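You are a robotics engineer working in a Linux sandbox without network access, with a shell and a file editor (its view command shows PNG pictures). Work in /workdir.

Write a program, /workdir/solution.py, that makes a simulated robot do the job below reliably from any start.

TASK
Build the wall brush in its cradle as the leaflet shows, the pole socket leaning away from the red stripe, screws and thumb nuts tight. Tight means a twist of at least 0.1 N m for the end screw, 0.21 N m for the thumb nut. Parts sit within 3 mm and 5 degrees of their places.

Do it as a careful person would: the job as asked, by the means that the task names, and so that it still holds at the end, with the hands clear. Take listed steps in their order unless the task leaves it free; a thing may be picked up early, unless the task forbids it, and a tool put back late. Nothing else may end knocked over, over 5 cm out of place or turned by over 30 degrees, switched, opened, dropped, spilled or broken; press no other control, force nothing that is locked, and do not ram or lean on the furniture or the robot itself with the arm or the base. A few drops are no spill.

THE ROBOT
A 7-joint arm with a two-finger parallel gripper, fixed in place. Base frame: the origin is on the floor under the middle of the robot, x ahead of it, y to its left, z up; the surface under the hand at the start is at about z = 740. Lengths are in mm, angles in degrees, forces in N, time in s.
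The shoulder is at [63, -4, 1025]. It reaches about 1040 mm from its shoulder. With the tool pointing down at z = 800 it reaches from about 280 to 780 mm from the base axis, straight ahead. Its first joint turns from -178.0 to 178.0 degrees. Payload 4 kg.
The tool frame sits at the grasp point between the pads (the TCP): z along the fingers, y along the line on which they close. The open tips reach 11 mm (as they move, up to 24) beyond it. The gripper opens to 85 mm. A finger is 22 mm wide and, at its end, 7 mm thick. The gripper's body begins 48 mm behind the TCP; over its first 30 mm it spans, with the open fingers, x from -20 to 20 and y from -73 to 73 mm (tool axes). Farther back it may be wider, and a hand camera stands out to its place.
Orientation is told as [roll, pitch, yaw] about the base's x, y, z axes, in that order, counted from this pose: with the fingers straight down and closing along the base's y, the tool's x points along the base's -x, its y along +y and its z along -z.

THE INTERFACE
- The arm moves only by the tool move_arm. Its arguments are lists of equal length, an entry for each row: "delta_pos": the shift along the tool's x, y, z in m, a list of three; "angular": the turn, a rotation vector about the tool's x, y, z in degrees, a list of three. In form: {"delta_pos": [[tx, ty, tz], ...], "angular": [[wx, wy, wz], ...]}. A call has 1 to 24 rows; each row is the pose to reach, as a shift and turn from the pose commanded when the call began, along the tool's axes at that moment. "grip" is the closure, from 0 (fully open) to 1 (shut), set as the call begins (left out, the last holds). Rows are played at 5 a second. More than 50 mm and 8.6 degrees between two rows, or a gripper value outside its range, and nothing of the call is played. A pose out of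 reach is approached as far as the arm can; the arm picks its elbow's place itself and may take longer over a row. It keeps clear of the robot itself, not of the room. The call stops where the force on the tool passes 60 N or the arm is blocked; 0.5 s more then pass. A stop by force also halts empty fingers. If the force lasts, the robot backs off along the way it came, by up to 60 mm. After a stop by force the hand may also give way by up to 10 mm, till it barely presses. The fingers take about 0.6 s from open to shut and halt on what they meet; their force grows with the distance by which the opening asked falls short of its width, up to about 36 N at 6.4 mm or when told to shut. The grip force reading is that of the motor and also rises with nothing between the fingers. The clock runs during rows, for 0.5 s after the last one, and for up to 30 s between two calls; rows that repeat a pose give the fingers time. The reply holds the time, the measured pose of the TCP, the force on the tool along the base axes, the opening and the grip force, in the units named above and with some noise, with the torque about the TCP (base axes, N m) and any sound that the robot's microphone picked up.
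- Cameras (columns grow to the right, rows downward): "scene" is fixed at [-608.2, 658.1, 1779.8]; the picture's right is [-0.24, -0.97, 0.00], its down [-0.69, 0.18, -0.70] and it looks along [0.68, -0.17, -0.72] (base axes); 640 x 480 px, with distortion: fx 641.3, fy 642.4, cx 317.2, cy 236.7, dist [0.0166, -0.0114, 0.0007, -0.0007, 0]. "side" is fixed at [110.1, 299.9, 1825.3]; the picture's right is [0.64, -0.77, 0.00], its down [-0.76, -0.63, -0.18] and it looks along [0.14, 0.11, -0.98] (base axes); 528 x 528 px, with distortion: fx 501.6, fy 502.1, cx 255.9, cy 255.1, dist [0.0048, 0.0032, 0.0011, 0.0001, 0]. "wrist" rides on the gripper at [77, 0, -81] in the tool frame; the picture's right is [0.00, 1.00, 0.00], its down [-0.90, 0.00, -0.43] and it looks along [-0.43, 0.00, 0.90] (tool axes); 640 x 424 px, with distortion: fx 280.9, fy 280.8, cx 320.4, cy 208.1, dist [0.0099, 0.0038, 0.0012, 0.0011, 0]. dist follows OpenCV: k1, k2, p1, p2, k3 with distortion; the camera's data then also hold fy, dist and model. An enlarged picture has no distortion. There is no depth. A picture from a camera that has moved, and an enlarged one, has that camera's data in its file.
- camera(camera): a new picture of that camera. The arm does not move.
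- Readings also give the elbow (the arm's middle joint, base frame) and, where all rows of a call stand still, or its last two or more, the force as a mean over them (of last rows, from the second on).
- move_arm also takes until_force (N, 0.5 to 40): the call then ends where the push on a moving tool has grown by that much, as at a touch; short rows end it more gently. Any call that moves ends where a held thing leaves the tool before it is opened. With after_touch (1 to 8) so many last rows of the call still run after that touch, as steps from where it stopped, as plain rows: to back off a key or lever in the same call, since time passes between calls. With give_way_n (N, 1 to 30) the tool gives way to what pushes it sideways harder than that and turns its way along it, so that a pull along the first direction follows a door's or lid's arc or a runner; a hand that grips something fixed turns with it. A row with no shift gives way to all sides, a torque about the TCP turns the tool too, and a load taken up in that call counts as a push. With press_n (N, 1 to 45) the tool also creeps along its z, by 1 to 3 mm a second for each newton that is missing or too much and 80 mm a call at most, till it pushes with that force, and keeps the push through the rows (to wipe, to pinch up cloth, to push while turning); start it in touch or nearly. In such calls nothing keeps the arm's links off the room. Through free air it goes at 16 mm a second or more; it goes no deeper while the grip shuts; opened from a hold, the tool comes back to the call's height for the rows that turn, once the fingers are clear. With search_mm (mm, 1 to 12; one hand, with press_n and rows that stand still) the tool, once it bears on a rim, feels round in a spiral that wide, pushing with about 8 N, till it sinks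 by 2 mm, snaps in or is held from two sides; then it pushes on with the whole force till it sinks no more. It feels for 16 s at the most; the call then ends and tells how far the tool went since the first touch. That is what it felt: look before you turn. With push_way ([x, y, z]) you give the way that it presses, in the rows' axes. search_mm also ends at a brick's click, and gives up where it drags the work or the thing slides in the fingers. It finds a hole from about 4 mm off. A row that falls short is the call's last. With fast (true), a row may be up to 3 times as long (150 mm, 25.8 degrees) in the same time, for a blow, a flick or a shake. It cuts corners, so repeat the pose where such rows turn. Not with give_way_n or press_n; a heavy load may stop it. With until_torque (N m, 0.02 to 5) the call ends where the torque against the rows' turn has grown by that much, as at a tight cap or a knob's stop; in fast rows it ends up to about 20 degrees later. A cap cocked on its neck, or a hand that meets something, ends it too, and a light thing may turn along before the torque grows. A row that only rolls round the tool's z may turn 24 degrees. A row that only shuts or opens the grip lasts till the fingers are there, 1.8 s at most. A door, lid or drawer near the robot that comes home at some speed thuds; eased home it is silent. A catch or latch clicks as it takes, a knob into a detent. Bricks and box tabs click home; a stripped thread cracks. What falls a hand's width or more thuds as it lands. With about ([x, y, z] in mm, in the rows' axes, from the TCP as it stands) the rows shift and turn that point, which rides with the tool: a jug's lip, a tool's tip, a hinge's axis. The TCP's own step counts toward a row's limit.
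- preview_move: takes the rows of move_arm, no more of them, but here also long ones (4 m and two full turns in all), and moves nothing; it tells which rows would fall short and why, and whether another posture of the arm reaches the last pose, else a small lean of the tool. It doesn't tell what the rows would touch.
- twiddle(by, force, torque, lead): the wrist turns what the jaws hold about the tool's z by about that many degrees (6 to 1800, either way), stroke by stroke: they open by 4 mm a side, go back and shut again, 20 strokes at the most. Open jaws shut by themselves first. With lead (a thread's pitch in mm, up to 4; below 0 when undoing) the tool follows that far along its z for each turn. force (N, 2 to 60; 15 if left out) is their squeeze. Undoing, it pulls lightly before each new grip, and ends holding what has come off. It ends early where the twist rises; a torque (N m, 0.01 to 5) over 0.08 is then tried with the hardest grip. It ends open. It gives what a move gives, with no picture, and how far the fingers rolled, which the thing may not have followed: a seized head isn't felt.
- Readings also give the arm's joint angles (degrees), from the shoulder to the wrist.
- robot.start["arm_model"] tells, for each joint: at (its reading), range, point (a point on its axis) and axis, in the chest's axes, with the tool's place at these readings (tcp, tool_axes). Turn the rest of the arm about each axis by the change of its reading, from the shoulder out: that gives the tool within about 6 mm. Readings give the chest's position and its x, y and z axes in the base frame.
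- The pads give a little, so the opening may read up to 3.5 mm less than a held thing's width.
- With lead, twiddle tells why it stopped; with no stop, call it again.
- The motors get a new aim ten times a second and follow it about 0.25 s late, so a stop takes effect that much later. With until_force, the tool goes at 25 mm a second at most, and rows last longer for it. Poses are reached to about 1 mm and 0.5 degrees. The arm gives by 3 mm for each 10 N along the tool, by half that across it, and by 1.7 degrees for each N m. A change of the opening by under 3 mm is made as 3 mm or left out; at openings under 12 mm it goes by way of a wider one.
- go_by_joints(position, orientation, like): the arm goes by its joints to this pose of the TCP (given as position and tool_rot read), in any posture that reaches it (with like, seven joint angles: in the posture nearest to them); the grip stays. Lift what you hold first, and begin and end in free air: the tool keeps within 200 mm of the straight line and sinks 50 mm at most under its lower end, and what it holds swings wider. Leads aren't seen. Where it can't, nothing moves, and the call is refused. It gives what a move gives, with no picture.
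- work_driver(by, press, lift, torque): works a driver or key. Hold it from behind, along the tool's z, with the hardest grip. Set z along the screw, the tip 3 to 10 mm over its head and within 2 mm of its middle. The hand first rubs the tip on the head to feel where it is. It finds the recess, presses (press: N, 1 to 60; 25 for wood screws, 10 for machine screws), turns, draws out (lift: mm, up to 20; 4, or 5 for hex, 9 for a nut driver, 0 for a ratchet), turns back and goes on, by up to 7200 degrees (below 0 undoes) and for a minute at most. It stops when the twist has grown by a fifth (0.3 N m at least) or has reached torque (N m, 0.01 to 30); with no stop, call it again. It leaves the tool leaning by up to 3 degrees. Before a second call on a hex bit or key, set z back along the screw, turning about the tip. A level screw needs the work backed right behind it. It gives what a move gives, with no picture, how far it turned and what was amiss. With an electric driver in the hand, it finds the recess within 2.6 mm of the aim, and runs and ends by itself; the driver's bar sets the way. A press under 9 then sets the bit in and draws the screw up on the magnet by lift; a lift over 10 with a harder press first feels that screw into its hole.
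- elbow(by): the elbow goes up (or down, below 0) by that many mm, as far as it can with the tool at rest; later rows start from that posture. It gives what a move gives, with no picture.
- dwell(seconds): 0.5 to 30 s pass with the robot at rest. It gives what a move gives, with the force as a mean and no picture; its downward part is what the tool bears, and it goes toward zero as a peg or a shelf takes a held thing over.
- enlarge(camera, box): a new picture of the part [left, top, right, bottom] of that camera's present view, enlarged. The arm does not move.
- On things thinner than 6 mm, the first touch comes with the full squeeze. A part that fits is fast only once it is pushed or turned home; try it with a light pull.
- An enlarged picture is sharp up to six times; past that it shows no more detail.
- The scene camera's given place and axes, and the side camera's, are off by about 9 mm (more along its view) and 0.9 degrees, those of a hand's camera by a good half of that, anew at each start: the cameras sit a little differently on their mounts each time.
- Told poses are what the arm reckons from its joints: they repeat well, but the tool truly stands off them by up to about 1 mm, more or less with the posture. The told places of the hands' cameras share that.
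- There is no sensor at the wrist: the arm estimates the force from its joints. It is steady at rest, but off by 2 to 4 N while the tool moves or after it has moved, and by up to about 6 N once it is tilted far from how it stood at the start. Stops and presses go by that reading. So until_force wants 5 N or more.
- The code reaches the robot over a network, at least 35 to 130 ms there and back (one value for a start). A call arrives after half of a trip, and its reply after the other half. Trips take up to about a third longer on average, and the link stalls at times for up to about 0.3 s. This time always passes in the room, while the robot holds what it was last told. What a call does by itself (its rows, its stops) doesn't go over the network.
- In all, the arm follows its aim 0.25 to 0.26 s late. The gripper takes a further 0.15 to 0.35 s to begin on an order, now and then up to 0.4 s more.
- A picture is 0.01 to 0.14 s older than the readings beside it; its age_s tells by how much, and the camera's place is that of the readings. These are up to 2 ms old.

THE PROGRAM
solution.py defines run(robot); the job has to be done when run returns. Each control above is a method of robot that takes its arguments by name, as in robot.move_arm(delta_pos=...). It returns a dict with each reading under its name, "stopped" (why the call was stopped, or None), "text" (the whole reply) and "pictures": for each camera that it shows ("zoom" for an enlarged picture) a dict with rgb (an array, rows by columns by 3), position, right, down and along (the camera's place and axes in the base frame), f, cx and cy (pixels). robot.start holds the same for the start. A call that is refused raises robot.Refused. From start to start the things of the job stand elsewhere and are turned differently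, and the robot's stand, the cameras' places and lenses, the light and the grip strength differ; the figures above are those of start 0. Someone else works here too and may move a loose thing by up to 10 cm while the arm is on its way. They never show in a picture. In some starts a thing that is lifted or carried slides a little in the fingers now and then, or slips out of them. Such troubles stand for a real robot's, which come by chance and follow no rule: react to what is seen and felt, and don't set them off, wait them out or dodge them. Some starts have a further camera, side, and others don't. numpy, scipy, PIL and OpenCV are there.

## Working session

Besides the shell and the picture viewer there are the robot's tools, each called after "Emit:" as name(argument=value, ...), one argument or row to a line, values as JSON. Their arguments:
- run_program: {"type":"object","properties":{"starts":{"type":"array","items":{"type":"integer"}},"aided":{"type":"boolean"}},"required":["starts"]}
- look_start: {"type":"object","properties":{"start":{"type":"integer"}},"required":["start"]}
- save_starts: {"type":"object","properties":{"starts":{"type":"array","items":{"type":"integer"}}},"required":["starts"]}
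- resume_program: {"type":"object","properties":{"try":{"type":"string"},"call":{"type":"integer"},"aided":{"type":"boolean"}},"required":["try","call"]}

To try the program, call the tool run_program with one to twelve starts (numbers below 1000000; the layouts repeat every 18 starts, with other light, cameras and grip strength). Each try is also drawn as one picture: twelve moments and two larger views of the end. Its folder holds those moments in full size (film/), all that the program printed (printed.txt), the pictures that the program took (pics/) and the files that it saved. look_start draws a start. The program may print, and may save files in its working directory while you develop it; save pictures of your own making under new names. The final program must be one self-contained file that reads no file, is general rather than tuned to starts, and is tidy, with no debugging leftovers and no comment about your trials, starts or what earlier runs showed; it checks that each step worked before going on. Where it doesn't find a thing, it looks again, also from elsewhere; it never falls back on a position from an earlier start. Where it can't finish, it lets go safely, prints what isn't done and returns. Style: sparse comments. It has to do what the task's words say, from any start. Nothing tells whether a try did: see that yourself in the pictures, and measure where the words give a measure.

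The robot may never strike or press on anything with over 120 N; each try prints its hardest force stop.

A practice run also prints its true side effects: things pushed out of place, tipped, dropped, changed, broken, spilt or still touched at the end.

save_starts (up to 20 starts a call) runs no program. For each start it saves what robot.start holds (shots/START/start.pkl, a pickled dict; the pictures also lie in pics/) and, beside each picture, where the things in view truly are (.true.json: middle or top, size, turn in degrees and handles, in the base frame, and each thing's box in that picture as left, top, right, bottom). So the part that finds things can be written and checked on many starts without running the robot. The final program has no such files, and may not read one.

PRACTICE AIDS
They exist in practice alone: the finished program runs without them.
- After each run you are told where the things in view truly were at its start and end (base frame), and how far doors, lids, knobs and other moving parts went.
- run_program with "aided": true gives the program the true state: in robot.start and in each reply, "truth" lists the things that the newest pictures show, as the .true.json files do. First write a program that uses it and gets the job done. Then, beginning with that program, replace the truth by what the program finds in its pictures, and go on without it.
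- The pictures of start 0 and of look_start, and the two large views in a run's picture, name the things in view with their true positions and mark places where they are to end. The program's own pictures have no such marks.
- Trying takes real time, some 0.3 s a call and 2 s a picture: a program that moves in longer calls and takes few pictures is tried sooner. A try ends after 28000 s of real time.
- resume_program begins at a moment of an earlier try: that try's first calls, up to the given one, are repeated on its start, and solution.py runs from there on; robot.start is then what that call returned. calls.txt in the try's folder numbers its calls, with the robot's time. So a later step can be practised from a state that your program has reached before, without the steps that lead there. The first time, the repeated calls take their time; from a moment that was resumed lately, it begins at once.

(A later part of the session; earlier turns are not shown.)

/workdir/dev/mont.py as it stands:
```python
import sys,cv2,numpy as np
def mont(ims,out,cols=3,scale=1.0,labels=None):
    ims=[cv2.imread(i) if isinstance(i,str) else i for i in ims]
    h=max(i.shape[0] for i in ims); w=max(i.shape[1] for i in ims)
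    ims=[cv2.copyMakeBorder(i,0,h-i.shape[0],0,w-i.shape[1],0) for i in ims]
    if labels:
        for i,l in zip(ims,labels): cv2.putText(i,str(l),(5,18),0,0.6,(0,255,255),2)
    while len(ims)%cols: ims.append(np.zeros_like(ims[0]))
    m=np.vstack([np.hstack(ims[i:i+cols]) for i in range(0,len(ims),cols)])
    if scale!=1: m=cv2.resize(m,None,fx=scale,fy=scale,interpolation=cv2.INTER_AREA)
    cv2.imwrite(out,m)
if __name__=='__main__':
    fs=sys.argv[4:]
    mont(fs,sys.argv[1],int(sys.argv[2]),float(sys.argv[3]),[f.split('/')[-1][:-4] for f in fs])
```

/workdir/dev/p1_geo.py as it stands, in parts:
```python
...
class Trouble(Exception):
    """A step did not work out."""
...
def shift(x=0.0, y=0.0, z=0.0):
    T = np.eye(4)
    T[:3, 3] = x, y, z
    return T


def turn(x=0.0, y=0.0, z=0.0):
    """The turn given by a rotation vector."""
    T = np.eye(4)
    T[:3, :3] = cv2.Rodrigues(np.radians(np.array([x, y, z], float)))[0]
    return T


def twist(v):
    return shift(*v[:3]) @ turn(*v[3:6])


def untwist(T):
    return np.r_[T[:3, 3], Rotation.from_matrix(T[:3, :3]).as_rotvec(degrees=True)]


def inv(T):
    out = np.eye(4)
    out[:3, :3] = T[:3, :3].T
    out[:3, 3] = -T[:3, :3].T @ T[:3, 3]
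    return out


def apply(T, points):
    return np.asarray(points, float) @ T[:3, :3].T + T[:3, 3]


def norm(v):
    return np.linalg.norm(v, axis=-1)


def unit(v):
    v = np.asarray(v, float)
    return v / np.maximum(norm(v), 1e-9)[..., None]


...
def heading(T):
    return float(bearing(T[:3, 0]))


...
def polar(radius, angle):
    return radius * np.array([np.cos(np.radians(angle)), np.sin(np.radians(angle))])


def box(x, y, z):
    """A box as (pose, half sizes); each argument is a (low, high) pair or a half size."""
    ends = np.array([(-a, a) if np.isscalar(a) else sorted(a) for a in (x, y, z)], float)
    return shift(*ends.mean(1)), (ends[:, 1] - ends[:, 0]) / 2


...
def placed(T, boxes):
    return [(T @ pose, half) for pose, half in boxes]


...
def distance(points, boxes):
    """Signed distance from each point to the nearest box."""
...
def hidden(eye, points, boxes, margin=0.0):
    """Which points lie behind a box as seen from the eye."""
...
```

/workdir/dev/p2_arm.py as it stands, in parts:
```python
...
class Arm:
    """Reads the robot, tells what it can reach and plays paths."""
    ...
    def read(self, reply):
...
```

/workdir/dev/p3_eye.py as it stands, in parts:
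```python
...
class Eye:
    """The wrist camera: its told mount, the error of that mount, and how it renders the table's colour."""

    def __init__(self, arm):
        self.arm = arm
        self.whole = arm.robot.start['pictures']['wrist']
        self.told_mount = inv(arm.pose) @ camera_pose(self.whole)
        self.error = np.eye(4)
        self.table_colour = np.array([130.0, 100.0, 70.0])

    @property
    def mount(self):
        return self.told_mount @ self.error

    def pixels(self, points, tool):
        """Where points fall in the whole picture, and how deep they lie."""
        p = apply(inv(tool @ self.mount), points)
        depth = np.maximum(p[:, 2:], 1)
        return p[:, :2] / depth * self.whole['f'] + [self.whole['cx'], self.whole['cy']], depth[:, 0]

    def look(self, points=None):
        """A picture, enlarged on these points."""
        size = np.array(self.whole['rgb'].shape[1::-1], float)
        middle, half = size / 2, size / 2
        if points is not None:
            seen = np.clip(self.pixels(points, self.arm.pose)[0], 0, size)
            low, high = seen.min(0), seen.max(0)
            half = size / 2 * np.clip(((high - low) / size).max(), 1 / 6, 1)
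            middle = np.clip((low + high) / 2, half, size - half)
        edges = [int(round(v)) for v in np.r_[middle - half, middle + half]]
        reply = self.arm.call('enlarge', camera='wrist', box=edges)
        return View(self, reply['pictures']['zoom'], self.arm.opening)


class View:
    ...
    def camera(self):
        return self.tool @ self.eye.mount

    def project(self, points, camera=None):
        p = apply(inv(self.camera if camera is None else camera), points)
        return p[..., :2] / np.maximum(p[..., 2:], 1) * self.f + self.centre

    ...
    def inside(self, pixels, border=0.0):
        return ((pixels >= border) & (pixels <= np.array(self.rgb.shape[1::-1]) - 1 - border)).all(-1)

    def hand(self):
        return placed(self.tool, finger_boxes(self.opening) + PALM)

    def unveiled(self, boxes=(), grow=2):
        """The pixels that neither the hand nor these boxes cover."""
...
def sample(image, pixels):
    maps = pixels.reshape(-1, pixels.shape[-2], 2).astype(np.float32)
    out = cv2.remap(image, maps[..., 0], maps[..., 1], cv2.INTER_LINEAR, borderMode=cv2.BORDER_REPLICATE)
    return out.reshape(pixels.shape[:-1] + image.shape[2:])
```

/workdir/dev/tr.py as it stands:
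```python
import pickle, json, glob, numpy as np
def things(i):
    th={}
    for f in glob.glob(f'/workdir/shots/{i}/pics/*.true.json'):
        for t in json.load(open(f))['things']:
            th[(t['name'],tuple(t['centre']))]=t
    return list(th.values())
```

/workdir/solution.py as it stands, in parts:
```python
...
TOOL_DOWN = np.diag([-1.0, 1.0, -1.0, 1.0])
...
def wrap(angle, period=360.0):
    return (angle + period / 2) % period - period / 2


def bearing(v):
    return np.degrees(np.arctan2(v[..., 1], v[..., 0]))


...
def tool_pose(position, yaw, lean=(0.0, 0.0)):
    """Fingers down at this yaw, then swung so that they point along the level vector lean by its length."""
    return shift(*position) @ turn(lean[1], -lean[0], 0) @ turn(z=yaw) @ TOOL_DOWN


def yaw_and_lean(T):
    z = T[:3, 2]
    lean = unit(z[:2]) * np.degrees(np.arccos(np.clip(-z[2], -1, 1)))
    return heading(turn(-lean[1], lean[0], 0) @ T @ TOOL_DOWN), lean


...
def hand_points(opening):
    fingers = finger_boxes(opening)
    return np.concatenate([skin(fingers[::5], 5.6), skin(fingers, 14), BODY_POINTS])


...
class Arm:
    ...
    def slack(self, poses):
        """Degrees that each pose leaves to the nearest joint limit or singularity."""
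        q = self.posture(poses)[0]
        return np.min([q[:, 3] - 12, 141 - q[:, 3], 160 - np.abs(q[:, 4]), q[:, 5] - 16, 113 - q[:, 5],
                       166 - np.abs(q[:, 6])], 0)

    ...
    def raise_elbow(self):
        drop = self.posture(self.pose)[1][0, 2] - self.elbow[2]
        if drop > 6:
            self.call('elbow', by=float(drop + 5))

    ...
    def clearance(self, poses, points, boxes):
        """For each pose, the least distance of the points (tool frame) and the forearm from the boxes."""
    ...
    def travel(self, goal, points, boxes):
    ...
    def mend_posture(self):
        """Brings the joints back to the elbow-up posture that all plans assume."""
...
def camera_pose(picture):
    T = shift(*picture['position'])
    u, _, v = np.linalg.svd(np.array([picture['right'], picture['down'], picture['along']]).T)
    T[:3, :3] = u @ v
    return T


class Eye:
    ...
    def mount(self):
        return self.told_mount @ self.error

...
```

View /workdir/pics/a.png

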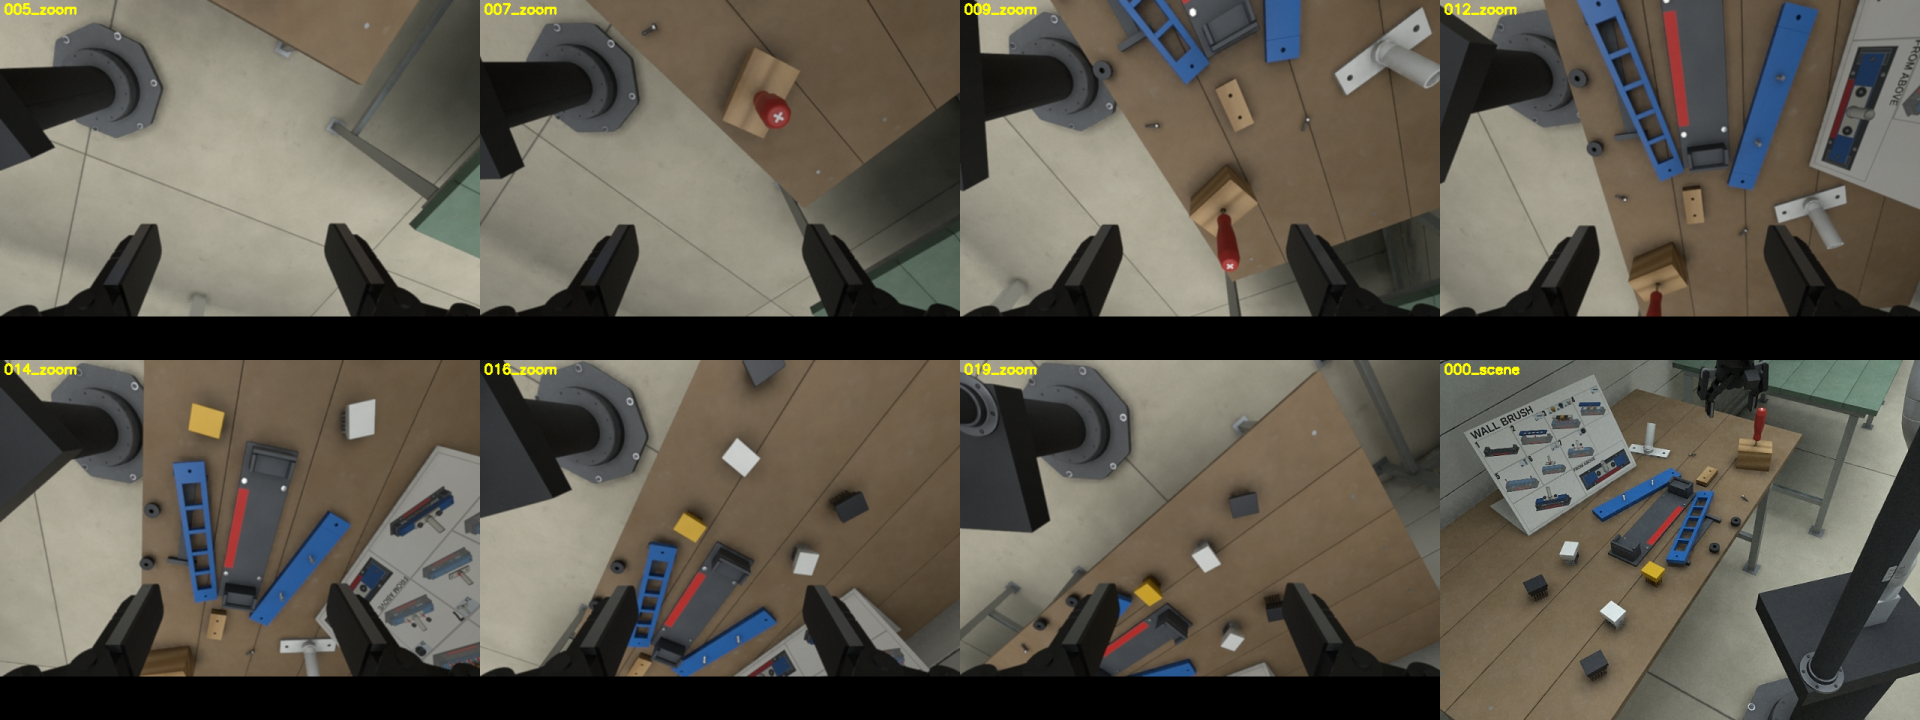

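```bash
cd /workdir; cat > /tmp/t.py <<'E'
import sys,pickle; sys.path.insert(0,'/workdir/dev')
from tr import things
for f in ['p1_geo','p2_arm','p3_eye']: exec(open(f'/workdir/dev/{f}.py').read())
np.set_printoptions(suppress=True,precision=2,linewidth=200)
class Rb: pass
S={}
for i in range(18):
    r=Rb(); r.start=pickle.load(open(f'/workdir/shots/{i}/start.pkl','rb')); a=Arm(r); e=Eye(a); v=View(e,e.whole,85)
    m=v.unveiled(); rgb=v.rgb
    t=m&(rgb[...,0]>1.15*rgb[...,1])&(rgb[...,0]<1.6*rgb[...,1])&(rgb[...,1]>1.15*rgb[...,2])&(rgb[...,1]<1.9*rgb[...,2])
    tc=np.median(rgb[t],0); print(i,tc,t.mean().round(2),np.percentile(rgb[t].sum(1)/tc.sum(),[2,98]),end=' | ' if i%2==0 else '\n')
    def add(n,c): S.setdefault(n,[]).append(c/tc*[130,100,70])
    red=m&(rgb[...,0]>2.2*rgb[...,1])&(rgb[...,0]>120)
    if red.sum()>100: add('red',np.median(rgb[red],0))
    for th in things(i):
        c=np.array(th['centre']); c[2]=th['foot_top_z'][1]
        if th['name']=='brush back': c[2]=758
        if th['name'] in('end screw','brush frame','cross screwdriver','frame rest','pole socket'): continue
        uv=v.project(c[None])[0]
        if v.inside(uv,5) and m[int(uv[1]),int(uv[0])]:
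            k=5 if th['name']=='thumb nut' else 2
            add(th['name'],np.median(rgb[int(uv[1])-k:int(uv[1])+k+1,int(uv[0])-k:int(uv[0])+k+1].reshape(-1,3),0))
for n,l in S.items():
    l=np.array(l); f=np.c_[l[:,0]/l[:,1],l[:,2]/l[:,1],l[:,1]]; print(n,len(l),*np.percentile(f,[0,10,50,90,100],axis=0))
E
python3 /tmp/t.py
```

```text
0 [128. 104.  78.] 0.34 [0.57 1.17] | 1 [128.  99.  70.] 0.3 [0.56 1.33]
2 [107.  92.  66.] 0.16 [0.55 1.29] | 3 [125. 100.  72.] 0.35 [0.63 1.2 ]
4 [119. 100.  73.] 0.23 [0.52 1.28] | 5 [111.  85.  57.] 0.31 [0.55 1.46]
6 [118.  97.  71.] 0.36 [0.58 1.12] | 7 [129. 104.  76.] 0.41 [0.57 1.22]
8 [129. 101.  72.] 0.36 [0.54 1.25] | 9 [108.  92.  70.] 0.33 [0.64 1.11]
10 [106.  83.  56.] 0.28 [0.6  1.28] | 11 [132. 106.  72.] 0.39 [0.6  1.19]
12 [133. 109.  80.] 0.29 [0.54 1.29] | 13 [121.  97.  70.] 0.45 [0.6  1.12]
14 [133. 106.  74.] 0.28 [0.53 1.24] | 15 [117. 100.  72.] 0.19 [0.64 1.35]
16 [136. 111.  75.] 0.32 [0.55 1.13] | 17 [123.  98.  71.] 0.25 [0.55 1.16]
red 18 [ 3.15  0.79 46.23] [ 3.31  0.8  49.08] [ 3.73  0.82 52.44] [ 3.96  0.85 57.91] [ 4.14  0.88 60.  ]
brush back 14 [ 0.49  1.49 95.88] [ 0.5   1.49 96.12] [ 0.51  1.5  99.03] [  0.55   1.53 102.87] [  0.56   1.54 104.12]
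thumb nut 31 [ 1.06  0.8  40.  ] [ 1.07  0.87 50.94] [ 1.08  0.91 64.71] [ 1.12  0.94 78.3 ] [ 1.17  0.94 85.87]
screw block 10 [  1.32   0.63 127.36] [  1.32   0.63 132.01] [  1.33   0.65 139.23] [  1.34   0.65 144.5 ] [  1.35   0.65 145.  ]
tool block 6 [ 1.35  0.54 41.41] [ 1.36  0.55 49.61] [ 1.42  0.59 68.43] [ 2.12  0.62 88.86] [  2.8    0.63 104.72]
vinyl bristle block 12 [  1.07   0.88 172.97] [  1.08   0.89 210.48] [  1.08   0.89 215.11] [  1.09   0.9  222.39] [  1.11   0.91 230.43]
concrete bristle block 15 [ 1.03  0.86 31.53] [ 1.04  0.93 49.65] [ 1.07  0.94 55.43] [ 1.09  0.94 63.57] [ 1.18  0.95 71.13]
grout bristle block 7 [  1.34   0.16 158.16] [  1.35   0.17 159.41] [  1.38   0.21 169.57] [  1.38   0.23 171.29] [  1.38   0.25 172.83]
```

```bash
cd /workdir; cat > dev/p4_parts.py <<'E'


# ---------------------------------------------------------------- the parts

def tinted(rgb, tint):
    """Which colours are of this tint; the table counts as (130, 100, 70)."""
    r, g, b = np.moveaxis(rgb + 1.0, -1, 0)
    grey = (b > 0.69 * r) & (b < 1.15 * r)
    brown = (b > 0.38 * r) & (b < 0.66 * r) & (r < 1.7 * g)
    return {'red': lambda: (r > 2.1 * g) & (r > 45),
            'blue': lambda: (b > 1.25 * r) & (b > 35),
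            'yellow': lambda: (b < 0.42 * g) & (g > 105) & (r < 1.8 * g),
            'white': lambda: grey & (g > 150),
            'paper': lambda: grey & (g > 110),
            'dark': lambda: grey & (g < 115),
            'wood': lambda: brown & (g > 122),
            'table': lambda: brown & (g < 135)}[tint]()


def rectangle(length, width, x=0.0, y=0.0):
    return np.array([[1, 1], [-1, 1], [-1, -1], [1, -1]]) * [length / 2, width / 2] + [x, y]


def circle(diameter, x=0.0, y=0.0):
    return polar(diameter / 2, np.arange(0, 360, 15)).T + [x, y]


class Shape:
    """A kind of part: the tint, height and outlines of its top face, and the boxes that it fills."""

    def __init__(self, tint, top, outline, holes=(), boxes=None, period=180, veils=()):
        self.tint, self.top, self.outline, self.holes, self.period = tint, top, outline, list(holes), period
        low, high = outline.min(0), outline.max(0)
        self.boxes = boxes or [box((low[0], high[0]), (low[1], high[1]), (0, top))]
        self.veils = list(veils)
        self.radius = norm(outline).max()
        points, normals = [], []
        for polygon, sign in [(outline, 1)] + [(hole, -1) for hole in holes]:
            for a, b in zip(polygon, np.roll(polygon, -1, 0)):
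                length, along = norm(b - a), unit(b - a)
                steps = [length / 2] if length < 8 else np.linspace(2.5, length - 2.5, int(min(length / 1.8, 45)))
                points += [[*(a + along * s), top] for s in steps]
                normals += [[sign * along[1], -sign * along[0], 0]] * len(steps)
        self.rim, self.outward = np.array(points), np.array(normals)


SCREW_HOLES, STUDS, WINDOWS = (-136, 136), (-54, 54), (-96, -48, 0, 48, 96)
LEDGE = 40.0
TUBE = shift(z=6) @ turn(x=-25)
TUBE_BOX = placed(TUBE, [box(15, 15, (0, 92))])
STUD_BOXES = [box((x - 4, x + 4), 4, (15, 35)) for x in STUDS]
POST_BOXES = [box((x * 125, x * 159), 34, (0, 49)) for x in (-1, 1)]
DRIVER_BOXES = [box(14, 14, (84, 190)), box(3, 3, (0, 84))]
BOARD = turn(x=-30)

CRADLE = Shape('red', 8.4, rectangle(170, 18, y=-34), period=360, veils=POST_BOXES,
               boxes=[box(165, 45, (0, 8))] + POST_BOXES)
FRAME = Shape('blue', 12, rectangle(300, 50),
              [rectangle(41, 31, x) for x in WINDOWS] + [circle(6, x) for x in SCREW_HOLES])
BACK = Shape('blue', 15, rectangle(300, 50), [circle(6.8, x) for x in SCREW_HOLES], veils=STUD_BOXES,
             boxes=[box(150, 25, (0, 15))] + STUD_BOXES)
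WHITE, BLACK, YELLOW = [Shape(tint, 48, rectangle(46, 36), boxes=[box(23, 18, (40, 48)), box(20, 15, (0, 40))])
                        for tint in ('white', 'dark', 'yellow')]
SOCKET = Shape('white', 6, rectangle(140, 44), [circle(9.6, x) for x in STUDS], period=360,
               veils=TUBE_BOX + [box(19, 21, (6, 24))], boxes=[box(70, 22, (0, 6))] + TUBE_BOX)
NUT = Shape('dark', 17, circle(27), [circle(9)], period=0)
TOOL_BLOCK = Shape('wood', 70, rectangle(105, 70), [circle(9)])
SCREW_BLOCK = Shape('wood', 18, rectangle(80, 36))
REST = Shape('dark', 12, np.array([[85, 9], [-85, 9], [-85, 30], [-95, 30], [-95, -30], [-85, -30], [-85, -9],
                                   [85, -9], [85, -30], [95, -30], [95, 30], [85, 30]], float),
             boxes=[box(85, 9, (0, 12)), box((85, 95), 30, (0, 12)), box((-95, -85), 30, (0, 12))])
DRIVER = Shape('red', 180, circle(26), boxes=DRIVER_BOXES, period=0)
LEAFLET = Shape('paper', 0, rectangle(420, 14, y=7), period=360,
                boxes=placed(BOARD, [box(225, (-4, 10), (0, 315))]))
E
cat > dev/p5_fit.py <<'E'


# ---------------------------------------------------------------- finding and fitting

class Plan:
    """A top-down grid over a patch of the table, onto which pictures are laid."""

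    def __init__(self, middle, half, cell):
        self.middle, self.cell = middle, cell
        self.xs, self.ys = [np.arange(-h, h + cell / 2, cell) for h in half]

    def points(self, height):
        x, y = np.meshgrid(self.xs, self.ys)
        return apply(self.middle, np.stack([x, y, np.full_like(x, height)], -1))

    def paint(self, views, height, feature):
        """The mean of a feature over the views, steep looks counting most; 0 where nothing was seen."""
        points = self.points(height)
        total, weight = np.zeros((2,) + points.shape[:2], np.float32)
        for view in views:
            pixels, rays = view.project(points), view.camera[:3, 3] - points
            w = view.inside(pixels) * sample(view.unveiled().astype(np.float32), pixels)
            w = w * np.clip(rays[..., 2] / norm(rays), 0, 1) ** 6
            total += w * sample(feature(view).astype(np.float32), pixels)
            weight += w
        return total / (weight + 0.01)

    def stencil(self, polygons, holes, yaw, radius):
        size = int((radius + 12) / self.cell)
        image = np.zeros((2 * size + 1,) * 2, np.uint8)
        for value, group in ((255, polygons), (0, holes)):
            for polygon in group:
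                corners = polygon @ turn(z=yaw)[:2, :2].T / self.cell + size
                cv2.fillPoly(image, [np.round(corners * 16).astype(np.int32)], value, cv2.LINE_4, 4)
        return image > 0

    def peaks(self, scores, yaws, apart, count):
        """The best places as (score, pose), at least this far apart."""
        best, which = np.max(scores, 0), np.argmax(scores, 0)
        out = []
        for _ in range(count):
            row, col = np.unravel_index(best.argmax(), best.shape)
            pose = self.middle @ shift(self.xs[col], self.ys[row]) @ turn(z=yaws[which[row, col]])
            out.append((float(best[row, col]), pose))
            best[np.hypot(*np.meshgrid(self.xs - self.xs[col], self.ys - self.ys[row])) < apart] = -9
        return out

    def match(self, shape, views, count=1, yaws=None, veto=()):
        """Places where the shape's top face, and not its surroundings, shows its tint."""
        image = self.paint(views, shape.top, lambda view: tinted(view.colours, shape.tint))
        if yaws is None:
            yaws = np.arange(0, shape.period or 1, min(np.degrees(1.5 * self.cell / shape.radius), 12))
        allowed = distance(self.points(shape.top / 2), veto) > 0
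        scores = []
        for yaw in yaws:
            face = self.stencil([shape.outline], shape.holes, yaw, shape.radius)
            ring = ~face & (ndimage.distance_transform_edt(~face) * self.cell < 7)
            kernel = (face / face.sum() - ring / ring.sum()).astype(np.float32)
            scores.append(cv2.filter2D(image, -1, kernel, borderType=cv2.BORDER_CONSTANT) * allowed)
        return self.peaks(scores, yaws, 24, count)


def profiles(view, points, outward, along, reach):
    """Colours on short lines across the edges: line middles, directions, steps and the colours."""
    pixels = view.project(points)
    tangent = unit(view.project(points + 0.3 * along) - pixels)
    normal = tangent[:, ::-1] * [1, -1]
    normal *= np.sign(((view.project(points + 0.3 * outward) - pixels) * normal).sum(1))[:, None]
    span = int(np.ceil(reach)) + 5
    steps = np.arange(-span, span + 1.0)
    line = pixels[:, None] + steps[:, None] * normal[:, None]
    colours = np.mean([sample(view.colours, line + k * tangent[:, None]) for k in (-2, -1, 0, 1, 2)], 0)
    return pixels, normal, steps, colours


def ridges(colours):
    """How fast the colour changes, where that peaks, and the peak's offset from the step."""
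    change = norm(ndimage.gaussian_filter1d(colours, 0.9, axis=1, order=1, mode='nearest'))
    before, after = np.roll(change, 1, 1), np.roll(change, -1, 1)
    peak = (change >= before) & (change > after)
    peak[:, :4] = peak[:, -4:] = False
    return change, peak, np.clip(0.5 * (after - before) / np.maximum(2 * change - before - after, 1e-6), -0.5, 0.5)


def scale_at(view, point):
    """Pixels to the millimetre."""
    return view.f / max(apply(inv(view.camera), point)[2], 30)


def trace(view, shape, pose, reach, veils):
    """Finds the rim of the top face near where the pose puts it: (points, pixels, normals, share found)."""
    points, outward = apply(pose, shape.rim), shape.outward @ pose[:3, :3].T
    eye = view.camera[:3, 3]
    seen = view.inside(view.project(points), 6) & ~hidden(eye, points, view.hand() + placed(pose, shape.veils), 1.2)
    seen &= ~hidden(eye, points, veils, 0.5)
    if seen.sum() < 4:
        return shape.rim[:0], np.zeros((0, 2)), np.zeros((0, 2)), 0
    points, outward = points[seen], outward[seen]
    pixels, normal, steps, colours = profiles(view, points, outward, np.cross(pose[:3, 2], outward),
                                              max(reach * scale_at(view, points.mean(0)), 2))
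    change, peak, offset = ridges(colours)
    within, beyond = np.roll(colours, 3, 1), np.roll(colours, -3, 1)
    contrast = norm(within - beyond) / (norm(within) + 15)
    good = peak & tinted(within, shape.tint) & (contrast > 0.1)
    good &= ~tinted(beyond, shape.tint) | (norm(beyond) < 0.88 * norm(within))
    good &= change > 0.3 * (change * good).max(1, keepdims=True)
    found, first = good.any(1), good.argmax(1)
    pixels = pixels + (steps[first] + offset[np.arange(len(first)), first])[:, None] * normal
    return shape.rim[seen][found], pixels[found], normal[found], len(points)


def misses(view, pose, traced):
    points, pixels, normal, _ = traced
    return ((view.project(apply(pose, points)) - pixels) * normal).sum(1)


def solve(residuals, x, spread, cut, trust):
    """Robust least squares; x is drawn toward 0 by its spread, and residuals beyond cut do not count."""
    for _ in range(4):
        r = residuals(x)
        J = np.array([(residuals(x + 0.01 * e) - r) / 0.01 for e in np.eye(len(x))]).T
        w = trust * np.clip(1 - (r / cut) ** 2, 0, 1) ** 2
        x = x - np.linalg.solve(J.T @ (J * w[:, None]) + np.diag(spread ** -2.0), J.T @ (w * r) + x / spread ** 2)
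    return x


STANDING = (30, 30, 0.3, 0.1, 0.1, 20)
LEANING = (30, 30, 10, 15, 8, 20)


def fit(shape, pose, views, spread=STANDING, reaches=(5, 2.5, 1, 0.6), veils=(), held=False, tracer=trace):
    """Refines a pose (in the tool's frame if held); returns it with the share of the rim that bears it out."""
    x, spread = np.zeros(6), np.array(spread, float)
    bases = [view.tool @ pose if held else pose for view in views]
    scales = [scale_at(view, base[:3, 3]) for view, base in zip(views, bases)]
    share = 0.0
    for reach in reaches:
        traces = [tracer(view, shape, base @ twist(x), reach, veils) for view, base in zip(views, bases)]
        counts = [len(traced[0]) for traced in traces]
        if sum(counts) < 8:
            return pose, 0.0

        def residuals(v):
            return np.concatenate([misses(view, base @ twist(v), traced)
                                   for view, base, traced in zip(views, bases, traces)])

        x = solve(residuals, x, spread, np.repeat([max(1.3 * reach * s, 2) for s in scales], counts),
                  np.repeat([100 / (n + 20) for n in counts], counts))
        close = np.abs(residuals(x)) < np.repeat([max(0.35 * s, 0.9) for s in scales], counts)
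        share = close.sum() / max(sum(traced[3] for traced in traces), 25)
    return pose @ twist(x), float(share)


def calibrate(eye, views, cradle):
    """Finds the camera's mounting error and the cradle's pose from views of the stripe."""
    spread, x = np.array([6, 6, 6, 1, 1, 1, 30, 30, 1.5, 0.02, 0.02, 10]), np.zeros(12)
    for reach in (14, 8, 4, 2, 1):
        eye.error = twist(x)
        traces = [trace(view, CRADLE, cradle @ twist(x[6:]), reach, ()) for view in views]
        counts = [len(traced[0]) for traced in traces]
        scales = [scale_at(view, cradle[:3, 3]) for view in views]
        ends = np.concatenate([np.abs(traced[0][:, 0]) > 84 for traced in traces])

        def residuals(v):
            eye.error = twist(v)
            return np.concatenate([misses(view, cradle @ twist(v[6:]), traced) / scale
                                   for view, traced, scale in zip(views, traces, scales)])

        x = solve(residuals, x, spread, 1.5 * reach, np.repeat([30 / (n + 20) for n in counts], counts) * (1 + 3 * ends))
    close = np.abs(residuals(x)) < 0.7
    return cradle @ twist(x[6:]), close.mean() if close[ends].sum() > 8 else 0.0
E
python3 - <<'E'
s=open('/workdir/dev/p3_eye.py').read()
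s=s.replace("""    def project(self, points, camera=None):
        p = apply(inv(self.camera if camera is None else camera), points)""","""    @property
    def colours(self):
        return self.rgb * self.eye.balance

    def project(self, points):
        p = apply(inv(self.camera), points)""")
s=s.replace("        self.table_colour = np.array([130.0, 100.0, 70.0])\n","        self.balance = np.ones(3, np.float32)\n")
s=s.replace("    def look(self, points=None):",'''    def balance_on(self, views):
        """Scales the colours so that the table, the commonest brown, reads (130, 100, 70)."""
        rgb = np.concatenate([view.rgb[view.unveiled()][::7] for view in views])
        r, g, b = rgb.T
        brown = (r > 1.08 * g) & (r < 1.7 * g) & (r > 1.42 * b) & (g < 2 * b) & (g > 30)
        if brown.sum() < 500:
            raise Trouble('the table was not seen')
        self.balance = (np.array([130, 100, 70]) / np.median(rgb[brown], 0)).astype(np.float32)

    def look(self, points=None):''')
open('/workdir/dev/p3_eye.py','w').write(s)
E
cat > dev/load.py <<'E'
import sys,pickle,glob,time,re,os; sys.path.insert(0,'/workdir/dev')
for f in sorted(glob.glob('/workdir/dev/p[1-7]_*.py')): exec(compile(open(f).read(),f,'exec'))
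from mont import mont
np.set_printoptions(suppress=True,precision=2,linewidth=200)
class Rb: pass
def load(d):
    L=pickle.load(open(d+'/log.pkl','rb')); r=Rb(); r.start=L['start']; a=Arm(r); e=Eye(a)
    V=[View(e,l['pic'],l['w']) for l in L['log']]
    th={}
    for v,l in zip(V,L['log']):
        v.tag=l['tag']; v.truth=l.get('truth'); v.l=l
        for t in (l.get('truth') or []):
            th.setdefault((t['name'],tuple(t['centre'])),t)
    return a,e,V,list(th.values()),L
def draw(v,items,gamma=1):
    im=np.clip(255*(v.rgb[...,::-1]/255)**gamma,0,255).astype(np.uint8).copy()
    for sh,T in items:
        for p in v.project(apply(T,sh.rim)):
            if abs(p).max()<5000: cv2.circle(im,(int(round(p[0]*16)),int(round(p[1]*16))),8,(0,255,0),-1,cv2.LINE_AA,4)
    return im
E
cat > /tmp/t.py <<'E'
exec(open('/workdir/dev/load.py').read())
for d in ['005_start22','005_start30']:
    a,e,V,th,L=load('/workdir/runs/'+d); e.balance_on(V); t=time.time()
    P=Plan(shift(60,0,740)@turn(z=-45)@shift(0,560),(600,380),3)
    c=P.match(CRADLE,V,3); print([(round(s,2),untwist(T)) for s,T in c],time.time()-t)
    for n,sh,k in [('frame',FRAME,2),('back',BACK,2),('white',WHITE,3),('black',BLACK,3),('yellow',YELLOW,2),('socket',SOCKET,2),('nut',NUT,4),('tb',TOOL_BLOCK,2),('sb',SCREW_BLOCK,2),('driver',DRIVER,2)]:
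        t=time.time();c=P.match(sh,V,k); print(n,[(round(s,2),int(T[0,3]),int(T[1,3]),int(heading(T))) for s,T in c],round(time.time()-t,1))
E
python3 /tmp/t.py
```

```text
[(0.86, array([471.54, 394.57, 740.  ,   0.  ,   0.  , -45.  ])), (0.85, array([422.75, 345.78, 740.  ,   0.  ,   0.  , 136.35])), (0.7, array([488.51, 377.6 , 740.  ,   0.  ,   0.  , -45.  ]))] 1.4236476421356201
frame [(0.6, 420, 301, -33), (0.42, 603, 415, 116)] 1.2
back [(0.84, 600, 417, 116), (0.74, 611, 394, 116)] 1.4
white [(0.86, 176, 562, 34), (0.86, 388, 634, -27), (0.65, 766, 294, 60)] 0.4
black [(0.82, 68, 615, 113), (0.78, 299, 719, 113), (0.56, -60, 400, -45)] 0.4
yellow [(0.35, 263, 449, 52), (0.11, 282, 464, 34)] 0.4
socket [(0.64, 813, 337, 56), (0.46, 643, -231, 46)] 1.0
nut [(0.64, 327, 271, -45), (0.59, 403, 182, -45), (0.44, 605, 634, -45), (0.43, 72, 610, -45)] 0.1
tb [(0.53, 656, 23, 65), (0.25, 615, 229, 130)] 0.5
sb [(0.81, 624, 195, -45), (0.51, 647, -23, 125)] 0.3
driver [(0.58, 649, 29, -45), (0.28, 469, 350, -45)] 0.2
[(0.85, array([437.6 , 364.87, 740.  ,   0.  ,   0.  , -45.  ])), (0.84, array([388.8 , 316.08, 740.  ,   0.  ,   0.  , 136.35])), (0.69, array([373.96, 335.17, 740.  ,   0.  ,   0.  , 133.64]))] 1.3368279933929443
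frame [(0.57, 361, 241, 121), (0.44, 458, 458, -45)] 0.9
back [(0.86, 458, 458, -45), (0.76, 475, 441, -45)] 0.9
white [(0.85, 278, 608, 25), (0.82, 443, 591, 69), (0.59, 704, 352, 34)] 0.3
black [(0.85, 197, 392, 131), (0.82, 53, 536, -27), (0.58, -124, 570, -45)] 0.3
yellow [(0.85, 231, 676, 25), (0.28, 212, 661, 52)] 0.3
socket [(0.55, 762, 375, 35), (0.45, 793, 564, -46)] 0.9
nut [(0.75, 537, 61, -45), (0.71, 630, 260, -45), (0.53, 340, 280, -45), (0.44, 679, 687, -45)] 0.1
tb [(0.63, 666, 16, 73), (0.3, 660, -6, 73)] 0.5
sb [(0.85, 590, 165, -45), (0.52, 607, 148, -45)] 0.4
driver [(0.57, 666, 16, -45), (0.54, 645, 55, -45)] 0.2
```

```bash
cd /workdir; sed -i "s/'yellow': lambda: (b < 0.42 \* g) \& (g > 105) \& (r < 1.8 \* g)/'yellow': lambda: (b < 0.56 * g) \& (g > 120) \& (r < 1.8 * g)/" dev/p4_parts.py
cat > dev/ex4.py <<'E'

import pickle
def find_cradle(plan,views):
    def plated(pose):
        patch=Plan(pose@shift(y=8),(110,25),4)
        return patch.paint(views,8,lambda v:tinted(v.colours,'dark')|tinted(v.colours,'blue')).mean()
    found=[(s,T) for s,T in plan.match(CRADLE,views,3)]
    found+=[(s,T@shift(y=-68)@turn(z=180)) for s,T in found]
    return max(found,key=lambda f:f[0]+plated(f[1]))
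def vantage(arm,point,dist,boxes,slant=12,eye=None):
    az=bearing(np.asarray(point)-arm.shoulder); now=yaw_and_lean(arm.pose)[0]
    sight=np.array([-np.sin(np.radians(slant)),0,np.cos(np.radians(slant))])
    poses,costs=[],[]
    for spin,out,side in itertools.product(range(-120,121,30),range(0,50,8),(-12,0,12)):
        lean=polar(out,az)+polar(side,az+90)
        T=tool_pose((0,0,0),az-180+spin,lean)
        T[:3,3]=point-apply(T,eye.mount[:3,3]+dist*sight)
        poses.append(T); costs.append(np.degrees(np.arccos(-(T[:3,:3]@sight)[2]))+0.3*norm(lean)+0.06*abs(wrap(az-180+spin-now)))
    ok=arm.slack(poses)>2
    for i in np.argsort(costs):
        if ok[i] and arm.clearance([poses[i]],hand_points(arm.opening),boxes)[0]>25: return poses[i]
    raise Trouble('no vantage')
def run(robot):
    arm=Arm(robot); eye=Eye(arm)
    pic=robot.start['pictures']['scene']; rgb=pic['rgb'].astype(float)
    rows,cols=np.nonzero((rgb[...,2]>1.5*rgb[...,0])&(rgb[...,2]>50))
    cam=camera_pose(pic); rays=np.c_[(cols-pic['cx'])/pic['f'],(rows-pic['cy'])/pic['f'],np.ones(len(rows))]@cam[:3,:3].T
    P=cam[:3,3]+rays*((755-cam[2,3])/rays[:,2])[:,None]-arm.shoulder
    P=P[norm(P[:,:2])<950]; az0=bearing(np.median(P,0))
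    log=[]; th={}
    def shot(tag,pts=None):
        v=eye.look(pts); log.append(dict(tag=tag,pic=arm.reply['pictures']['zoom'],w=arm.opening,q=arm.joints,truth=arm.reply.get('truth')))
        for t in arm.reply.get('truth'): th[(t['name'],tuple(t['centre']))]=t
        return v
    for t in robot.start['truth']: th[(t['name'],tuple(t['centre']))]=t
    azs=az0+np.linspace(-42,58,7)
    if bearing(arm.pose[:3,3]-arm.shoulder)>az0: azs=azs[::-1]
    try:
        arm.line(shift(z=max(1090-arm.pose[2,3],1))@arm.pose); arm.raise_elbow(); arm.mend_posture()
        V=[]
        for az in azs:
            T=tool_pose([*(arm.shoulder[:2]+polar(560,az)),1080],az-90)
            arm.travel(T,hand_points(85),[box(2000,2000,(0,1020))])
            V.append(shot('survey',apply(T,[[160,-350,340],[160,350,340],[-200,0,340]])))
        eye.balance_on(V)
        plan=Plan(shift(*arm.shoulder[:2],740)@turn(z=az0-90)@shift(0,560),(600,380),3)
        s,C=find_cradle(plan,V)
        s2,D=plan.match(DRIVER,V)[0]
        boxes=[box(2000,2000,(0,840))]+placed(D,[box(40,40,(0,200))])+placed(C@shift(0,190),placed(BOARD,[box(260,(-4,10),(0,315))]))
        mid=apply(C,[0,-34,8]); az=bearing(mid-arm.shoulder); W=[]
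        for spin,pitch,dist in [(90,25,240),(90,-5,290),(0,20,260),(-90,25,240),(-90,-5,290),(-150,0,270)]:
            T=turn(z=az-180+spin)@turn(y=pitch)@TOOL_DOWN
            T[:3,3]=mid-apply(T@eye.mount,[0,0,dist])
            arm.travel(T,hand_points(85),boxes)
            W.append(shot('cal',apply(C,[[x,y,8] for x in(-125,125) for y in(-60,45)])))
        C2,q=calibrate(eye,W,C); print('cal',np.round(untwist(eye.error),1),np.round(untwist(C2),1),round(q,2))
        boxes[0]=box(2000,2000,(0,815))
        todo=[t for t in th.values() if t['name'] in('end screw','thumb nut','pole socket','brush frame','brush back')]
        for n in('vinyl','concrete','grout'): todo+=[t for t in th.values() if t['name'].startswith(n)][:1]
        todo.append(dict(name='driver',centre=[*D[:2,3],830],size=[120,0,0]))
        todo.sort(key=lambda t:bearing(np.array(t['centre'])-arm.shoulder))
        for t in todo:
            if t['name']=='pole socket': boxes+=[(shift(*t['centre']),np.array([50,50,50.]))]
        for t in todo:
            c=np.array(t['centre']); r=max(t['size'])/2+18
            try:
                arm.travel(vantage(arm,c,310 if r>100 or t['name']=='driver' else 220,boxes,25 if r>100 else 12,eye),hand_points(85),boxes)
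            except Trouble as e: print(t['name'],e); continue
            shot(t['name'],c+r*np.array([[1,0,0],[-1,0,0],[0,1,0],[0,-1,0]]))
    finally:
        pickle.dump(dict(log=log,start=robot.start),open('log.pkl','wb'))
E
cat dev/p[1-5]_*.py dev/ex4.py > solution.py
```

```text
(no output)
```

Emit:
run_program(
  starts=[36,4,43,53],
  aided=true,
)

```text
start 36: the program ran to its end; ended at 80 s after 59 calls; force stops 0; side effects: none; picture: runs/006_start36/film.png
truly, at the start (base frame, mm): brush frame middle [269.0, 416.0, 756.0], turned -97.0 degrees; vinyl bristle block middle [109.0, 766.0, 764.0], turned -71.0 degrees; concrete bristle block middle [152.0, 620.0, 764.0], turned 30.0 degrees; grout bristle block middle [74.0, 546.0, 764.0], turned -140.0 degrees; concrete bristle block middle [70.0, 640.0, 764.0], turned -22.0 degrees; vinyl bristle block middle [269.0, 762.0, 764.0], turned -131.0 degrees; brush back middle [448.0, 543.0, 758.0], turned -29.0 degrees; pole socket middle [657.0, 241.0, 788.0], turned 66.0 degrees; end screw middle [378.0, 308.0, 744.0], turned 86.0 degrees; thumb nut middle [424.0, 222.0, 749.0], turned -158.0 degrees; end screw middle [504.0, 199.0, 744.0], turned -138.0 degrees; thumb nut middle [402.0, 162.0, 749.0], turned 50.0 degrees; cross screwdriver middle [556.0, 122.0, 841.0], turned 51.0 degrees; screw block middle [481.0, 269.0, 749.0], turned -45.0 degrees; frame rest middle [237.0, 378.0, 746.0], turned -45.0 degrees; tool block middle [557.0, 123.0, 775.0], turned 51.0 degrees
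truly, at the end (base frame, mm): brush frame middle [269.0, 416.0, 756.0], turned -97.0 degrees; vinyl bristle block middle [109.0, 766.0, 764.0], turned -71.0 degrees; concrete bristle block middle [152.0, 620.0, 764.0], turned 30.0 degrees; grout bristle block middle [74.0, 546.0, 764.0], turned -140.0 degrees; concrete bristle block middle [70.0, 640.0, 764.0], turned -22.0 degrees; vinyl bristle block middle [269.0, 762.0, 764.0], turned -131.0 degrees; brush back middle [448.0, 543.0, 758.0], turned -29.0 degrees; pole socket middle [657.0, 241.0, 788.0], turned 66.0 degrees; end screw middle [378.0, 308.0, 744.0], turned 86.0 degrees; thumb nut middle [424.0, 222.0, 749.0], turned -158.0 degrees; thumb nut middle [402.0, 162.0, 749.0], turned 50.0 degrees; frame rest middle [237.0, 378.0, 746.0], turned -45.0 degrees
cal [-1.1  1.9  4.1  0.1  0.3 -0. ] [328.  470.2 740.3  -0.   -0.  -44.9] 0.98

start 4: the program ran to its end; ended at 90 s after 59 calls; force stops 0; side effects: none; picture: runs/006_start4/film.png
truly, at the start (base frame, mm): brush frame middle [420.0, 307.0, 758.0], turned -33.0 degrees; vinyl bristle block middle [173.0, 561.0, 764.0], turned 37.0 degrees; concrete bristle block middle [63.0, 616.0, 764.0], turned -72.0 degrees; grout bristle block middle [265.0, 451.0, 764.0], turned 41.0 degrees; concrete bristle block middle [298.0, 724.0, 764.0], turned 109.0 degrees; vinyl bristle block middle [388.0, 639.0, 764.0], turned -22.0 degrees; brush back middle [601.0, 421.0, 758.0], turned -63.0 degrees; pole socket middle [828.0, 336.0, 788.0], turned -122.0 degrees; end screw middle [495.0, 120.0, 744.0], turned -157.0 degrees; thumb nut middle [324.0, 274.0, 749.0], turned 148.0 degrees; end screw middle [756.0, 207.0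, 744.0], turned -82.0 degrees; thumb nut middle [403.0, 185.0, 749.0], turned -76.0 degrees; cross screwdriver middle [658.0, 27.0, 841.0], turned 65.0 degrees; tool block middle [658.0, 28.0, 775.0], turned 65.0 degrees; screw block middle [622.0, 198.0, 749.0], turned -45.0 degrees; frame rest middle [378.0, 308.0, 746.0], turned -45.0 degrees
truly, at the end (base frame, mm): brush frame middle [420.0, 307.0, 758.0], turned -33.0 degrees; vinyl bristle block middle [173.0, 561.0, 764.0], turned 37.0 degrees; concrete bristle block middle [63.0, 616.0, 764.0], turned -72.0 degrees; grout bristle block middle [265.0, 451.0, 764.0], turned 41.0 degrees; concrete bristle block middle [298.0, 724.0, 764.0], turned 109.0 degrees; vinyl bristle block middle [388.0, 639.0, 764.0], turned -22.0 degrees; brush back middle [601.0, 421.0, 758.0], turned -63.0 degrees; pole socket middle [828.0, 336.0, 788.0], turned -122.0 degrees; end screw middle [495.0, 120.0, 744.0], turned -157.0 degrees; thumb nut middle [324.0, 274.0, 749.0], turned 148.0 degrees; end screw middle [756.0, 207.0, 744.0], turned -82.0 degrees; thumb nut middle [403.0, 185.0, 749.0], turned -76.0 degrees; frame rest middle [378.0, 308.0, 746.0], turned -45.0 degrees
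cal [ 5.5  0.9 -7.6  0.2 -0.   0.1] [472.5 400.7 739.6   0.    0.  -45.5] 1.0

start 43: the program ran to its end; ended at 99 s after 66 calls; force stops 0; side effects: none; picture: runs/006_start43/film.png
truly, at the start (base frame, mm): brush frame middle [327.0, 211.0, 752.0], turned 134.0 degrees; vinyl bristle block middle [222.0, 550.0, 764.0], turned 137.0 degrees; concrete bristle block middle [330.0, 533.0, 764.0], turned -129.0 degrees; grout bristle block middle [369.0, 653.0, 764.0], turned -56.0 degrees; concrete bristle block middle [118.0, 496.0, 764.0], turned -84.0 degrees; vinyl bristle block middle [301.0, 607.0, 764.0], turned 26.0 degrees; brush back middle [520.0, 438.0, 758.0], turned 118.0 degrees; pole socket middle [787.0, 172.0, 788.0], turned -125.0 degrees; end screw middle [704.0, 327.0, 744.0], turned 161.0 degrees; thumb nut middle [478.0, 72.0, 749.0], turned 48.0 degrees; end screw middle [545.0, 49.0, 744.0], turned -127.0 degrees; thumb nut middle [677.0, 227.0, 749.0], turned 58.0 degrees; cross screwdriver middle [708.0, 11.0, 841.0], turned 66.0 degrees; tool block middle [708.0, 12.0, 775.0], turned 66.0 degrees; screw block middle [622.0, 127.0, 749.0], turned -45.0 degrees; frame rest middle [378.0, 237.0, 746.0], turned -45.0 degrees
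truly, at the end (base frame, mm): brush frame middle [327.0, 211.0, 752.0], turned 134.0 degrees; vinyl bristle block middle [222.0, 550.0, 764.0], turned 137.0 degrees; concrete bristle block middle [330.0, 533.0, 764.0], turned -129.0 degrees; grout bristle block middle [369.0, 653.0, 764.0], turned -56.0 degrees; concrete bristle block middle [118.0, 496.0, 764.0], turned -84.0 degrees; vinyl bristle block middle [301.0, 607.0, 764.0], turned 26.0 degrees; brush back middle [520.0, 438.0, 758.0], turned 118.0 degrees; pole socket middle [787.0, 172.0, 788.0], turned -125.0 degrees; end screw middle [704.0, 327.0, 744.0], turned 161.0 degrees; thumb nut middle [478.0, 72.0, 749.0], turned 48.0 degrees; end screw middle [545.0, 49.0, 744.0], turned -127.0 degrees; thumb nut middle [677.0, 227.0, 749.0], turned 58.0 degrees; frame rest middle [378.0, 237.0, 746.0], turned -45.0 degrees
cal [-0.8 -2.9  1.7 -0.4  0.1 -0.4] [471.3 328.3 740.2  -0.   -0.  -44.9] 1.0

start 53: the program ran to its end; ended at 95 s after 62 calls; force stops 0; side effects: none; picture: runs/006_start53/film.png
truly, at the start (base frame, mm): brush frame middle [319.0, 313.0, 758.0], turned 83.0 degrees; vinyl bristle block middle [389.0, 504.0, 764.0], turned 14.0 degrees; concrete bristle block middle [292.0, 554.0, 764.0], turned 68.0 degrees; grout bristle block middle [585.0, 607.0, 764.0], turned -78.0 degrees; concrete bristle block middle [463.0, 668.0, 764.0], turned -104.0 degrees; vinyl bristle block middle [500.0, 481.0, 764.0], turned -46.0 degrees; brush back middle [589.0, 383.0, 758.0], turned -95.0 degrees; pole socket middle [594.0, -43.0, 788.0], turned 123.0 degrees; end screw middle [299.0, -81.0, 744.0], turned 160.0 degrees; thumb nut middle [606.0, -177.0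, 749.0], turned 130.0 degrees; end screw middle [379.0, -237.0, 744.0], turned -130.0 degrees; thumb nut middle [339.0, 16.0, 749.0], turned -8.0 degrees; cross screwdriver middle [427.0, -151.0, 841.0], turned 3.0 degrees; screw block middle [430.0, -50.0, 749.0], turned -90.0 degrees; tool block middle [428.0, -151.0, 775.0], turned 3.0 degrees; frame rest middle [329.0, 231.0, 746.0], turned -90.0 degrees
truly, at the end (base frame, mm): brush frame middle [319.0, 313.0, 758.0], turned 83.0 degrees; vinyl bristle block middle [389.0, 504.0, 764.0], turned 14.0 degrees; concrete bristle block middle [292.0, 554.0, 764.0], turned 68.0 degrees; grout bristle block middle [585.0, 607.0, 764.0], turned -78.0 degrees; concrete bristle block middle [463.0, 668.0, 764.0], turned -104.0 degrees; vinyl bristle block middle [500.0, 481.0, 764.0], turned -46.0 degrees; brush back middle [589.0, 383.0, 758.0], turned -95.0 degrees; pole socket middle [594.0, -43.0, 788.0], turned 123.0 degrees; end screw middle [299.0, -81.0, 744.0], turned 160.0 degrees; thumb nut middle [606.0, -177.0, 749.0], turned 130.0 degrees; end screw middle [379.0, -237.0, 744.0], turned -130.0 degrees; thumb nut middle [339.0, 16.0, 749.0], turned -8.0 degrees; frame rest middle [329.0, 231.0, 746.0], turned -90.0 degrees
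cal [-5.  -2.2  4.3  0.   0.1 -0.2] [466.2 200.6 740.2  -0.   -0.  -90. ] 1.0
```

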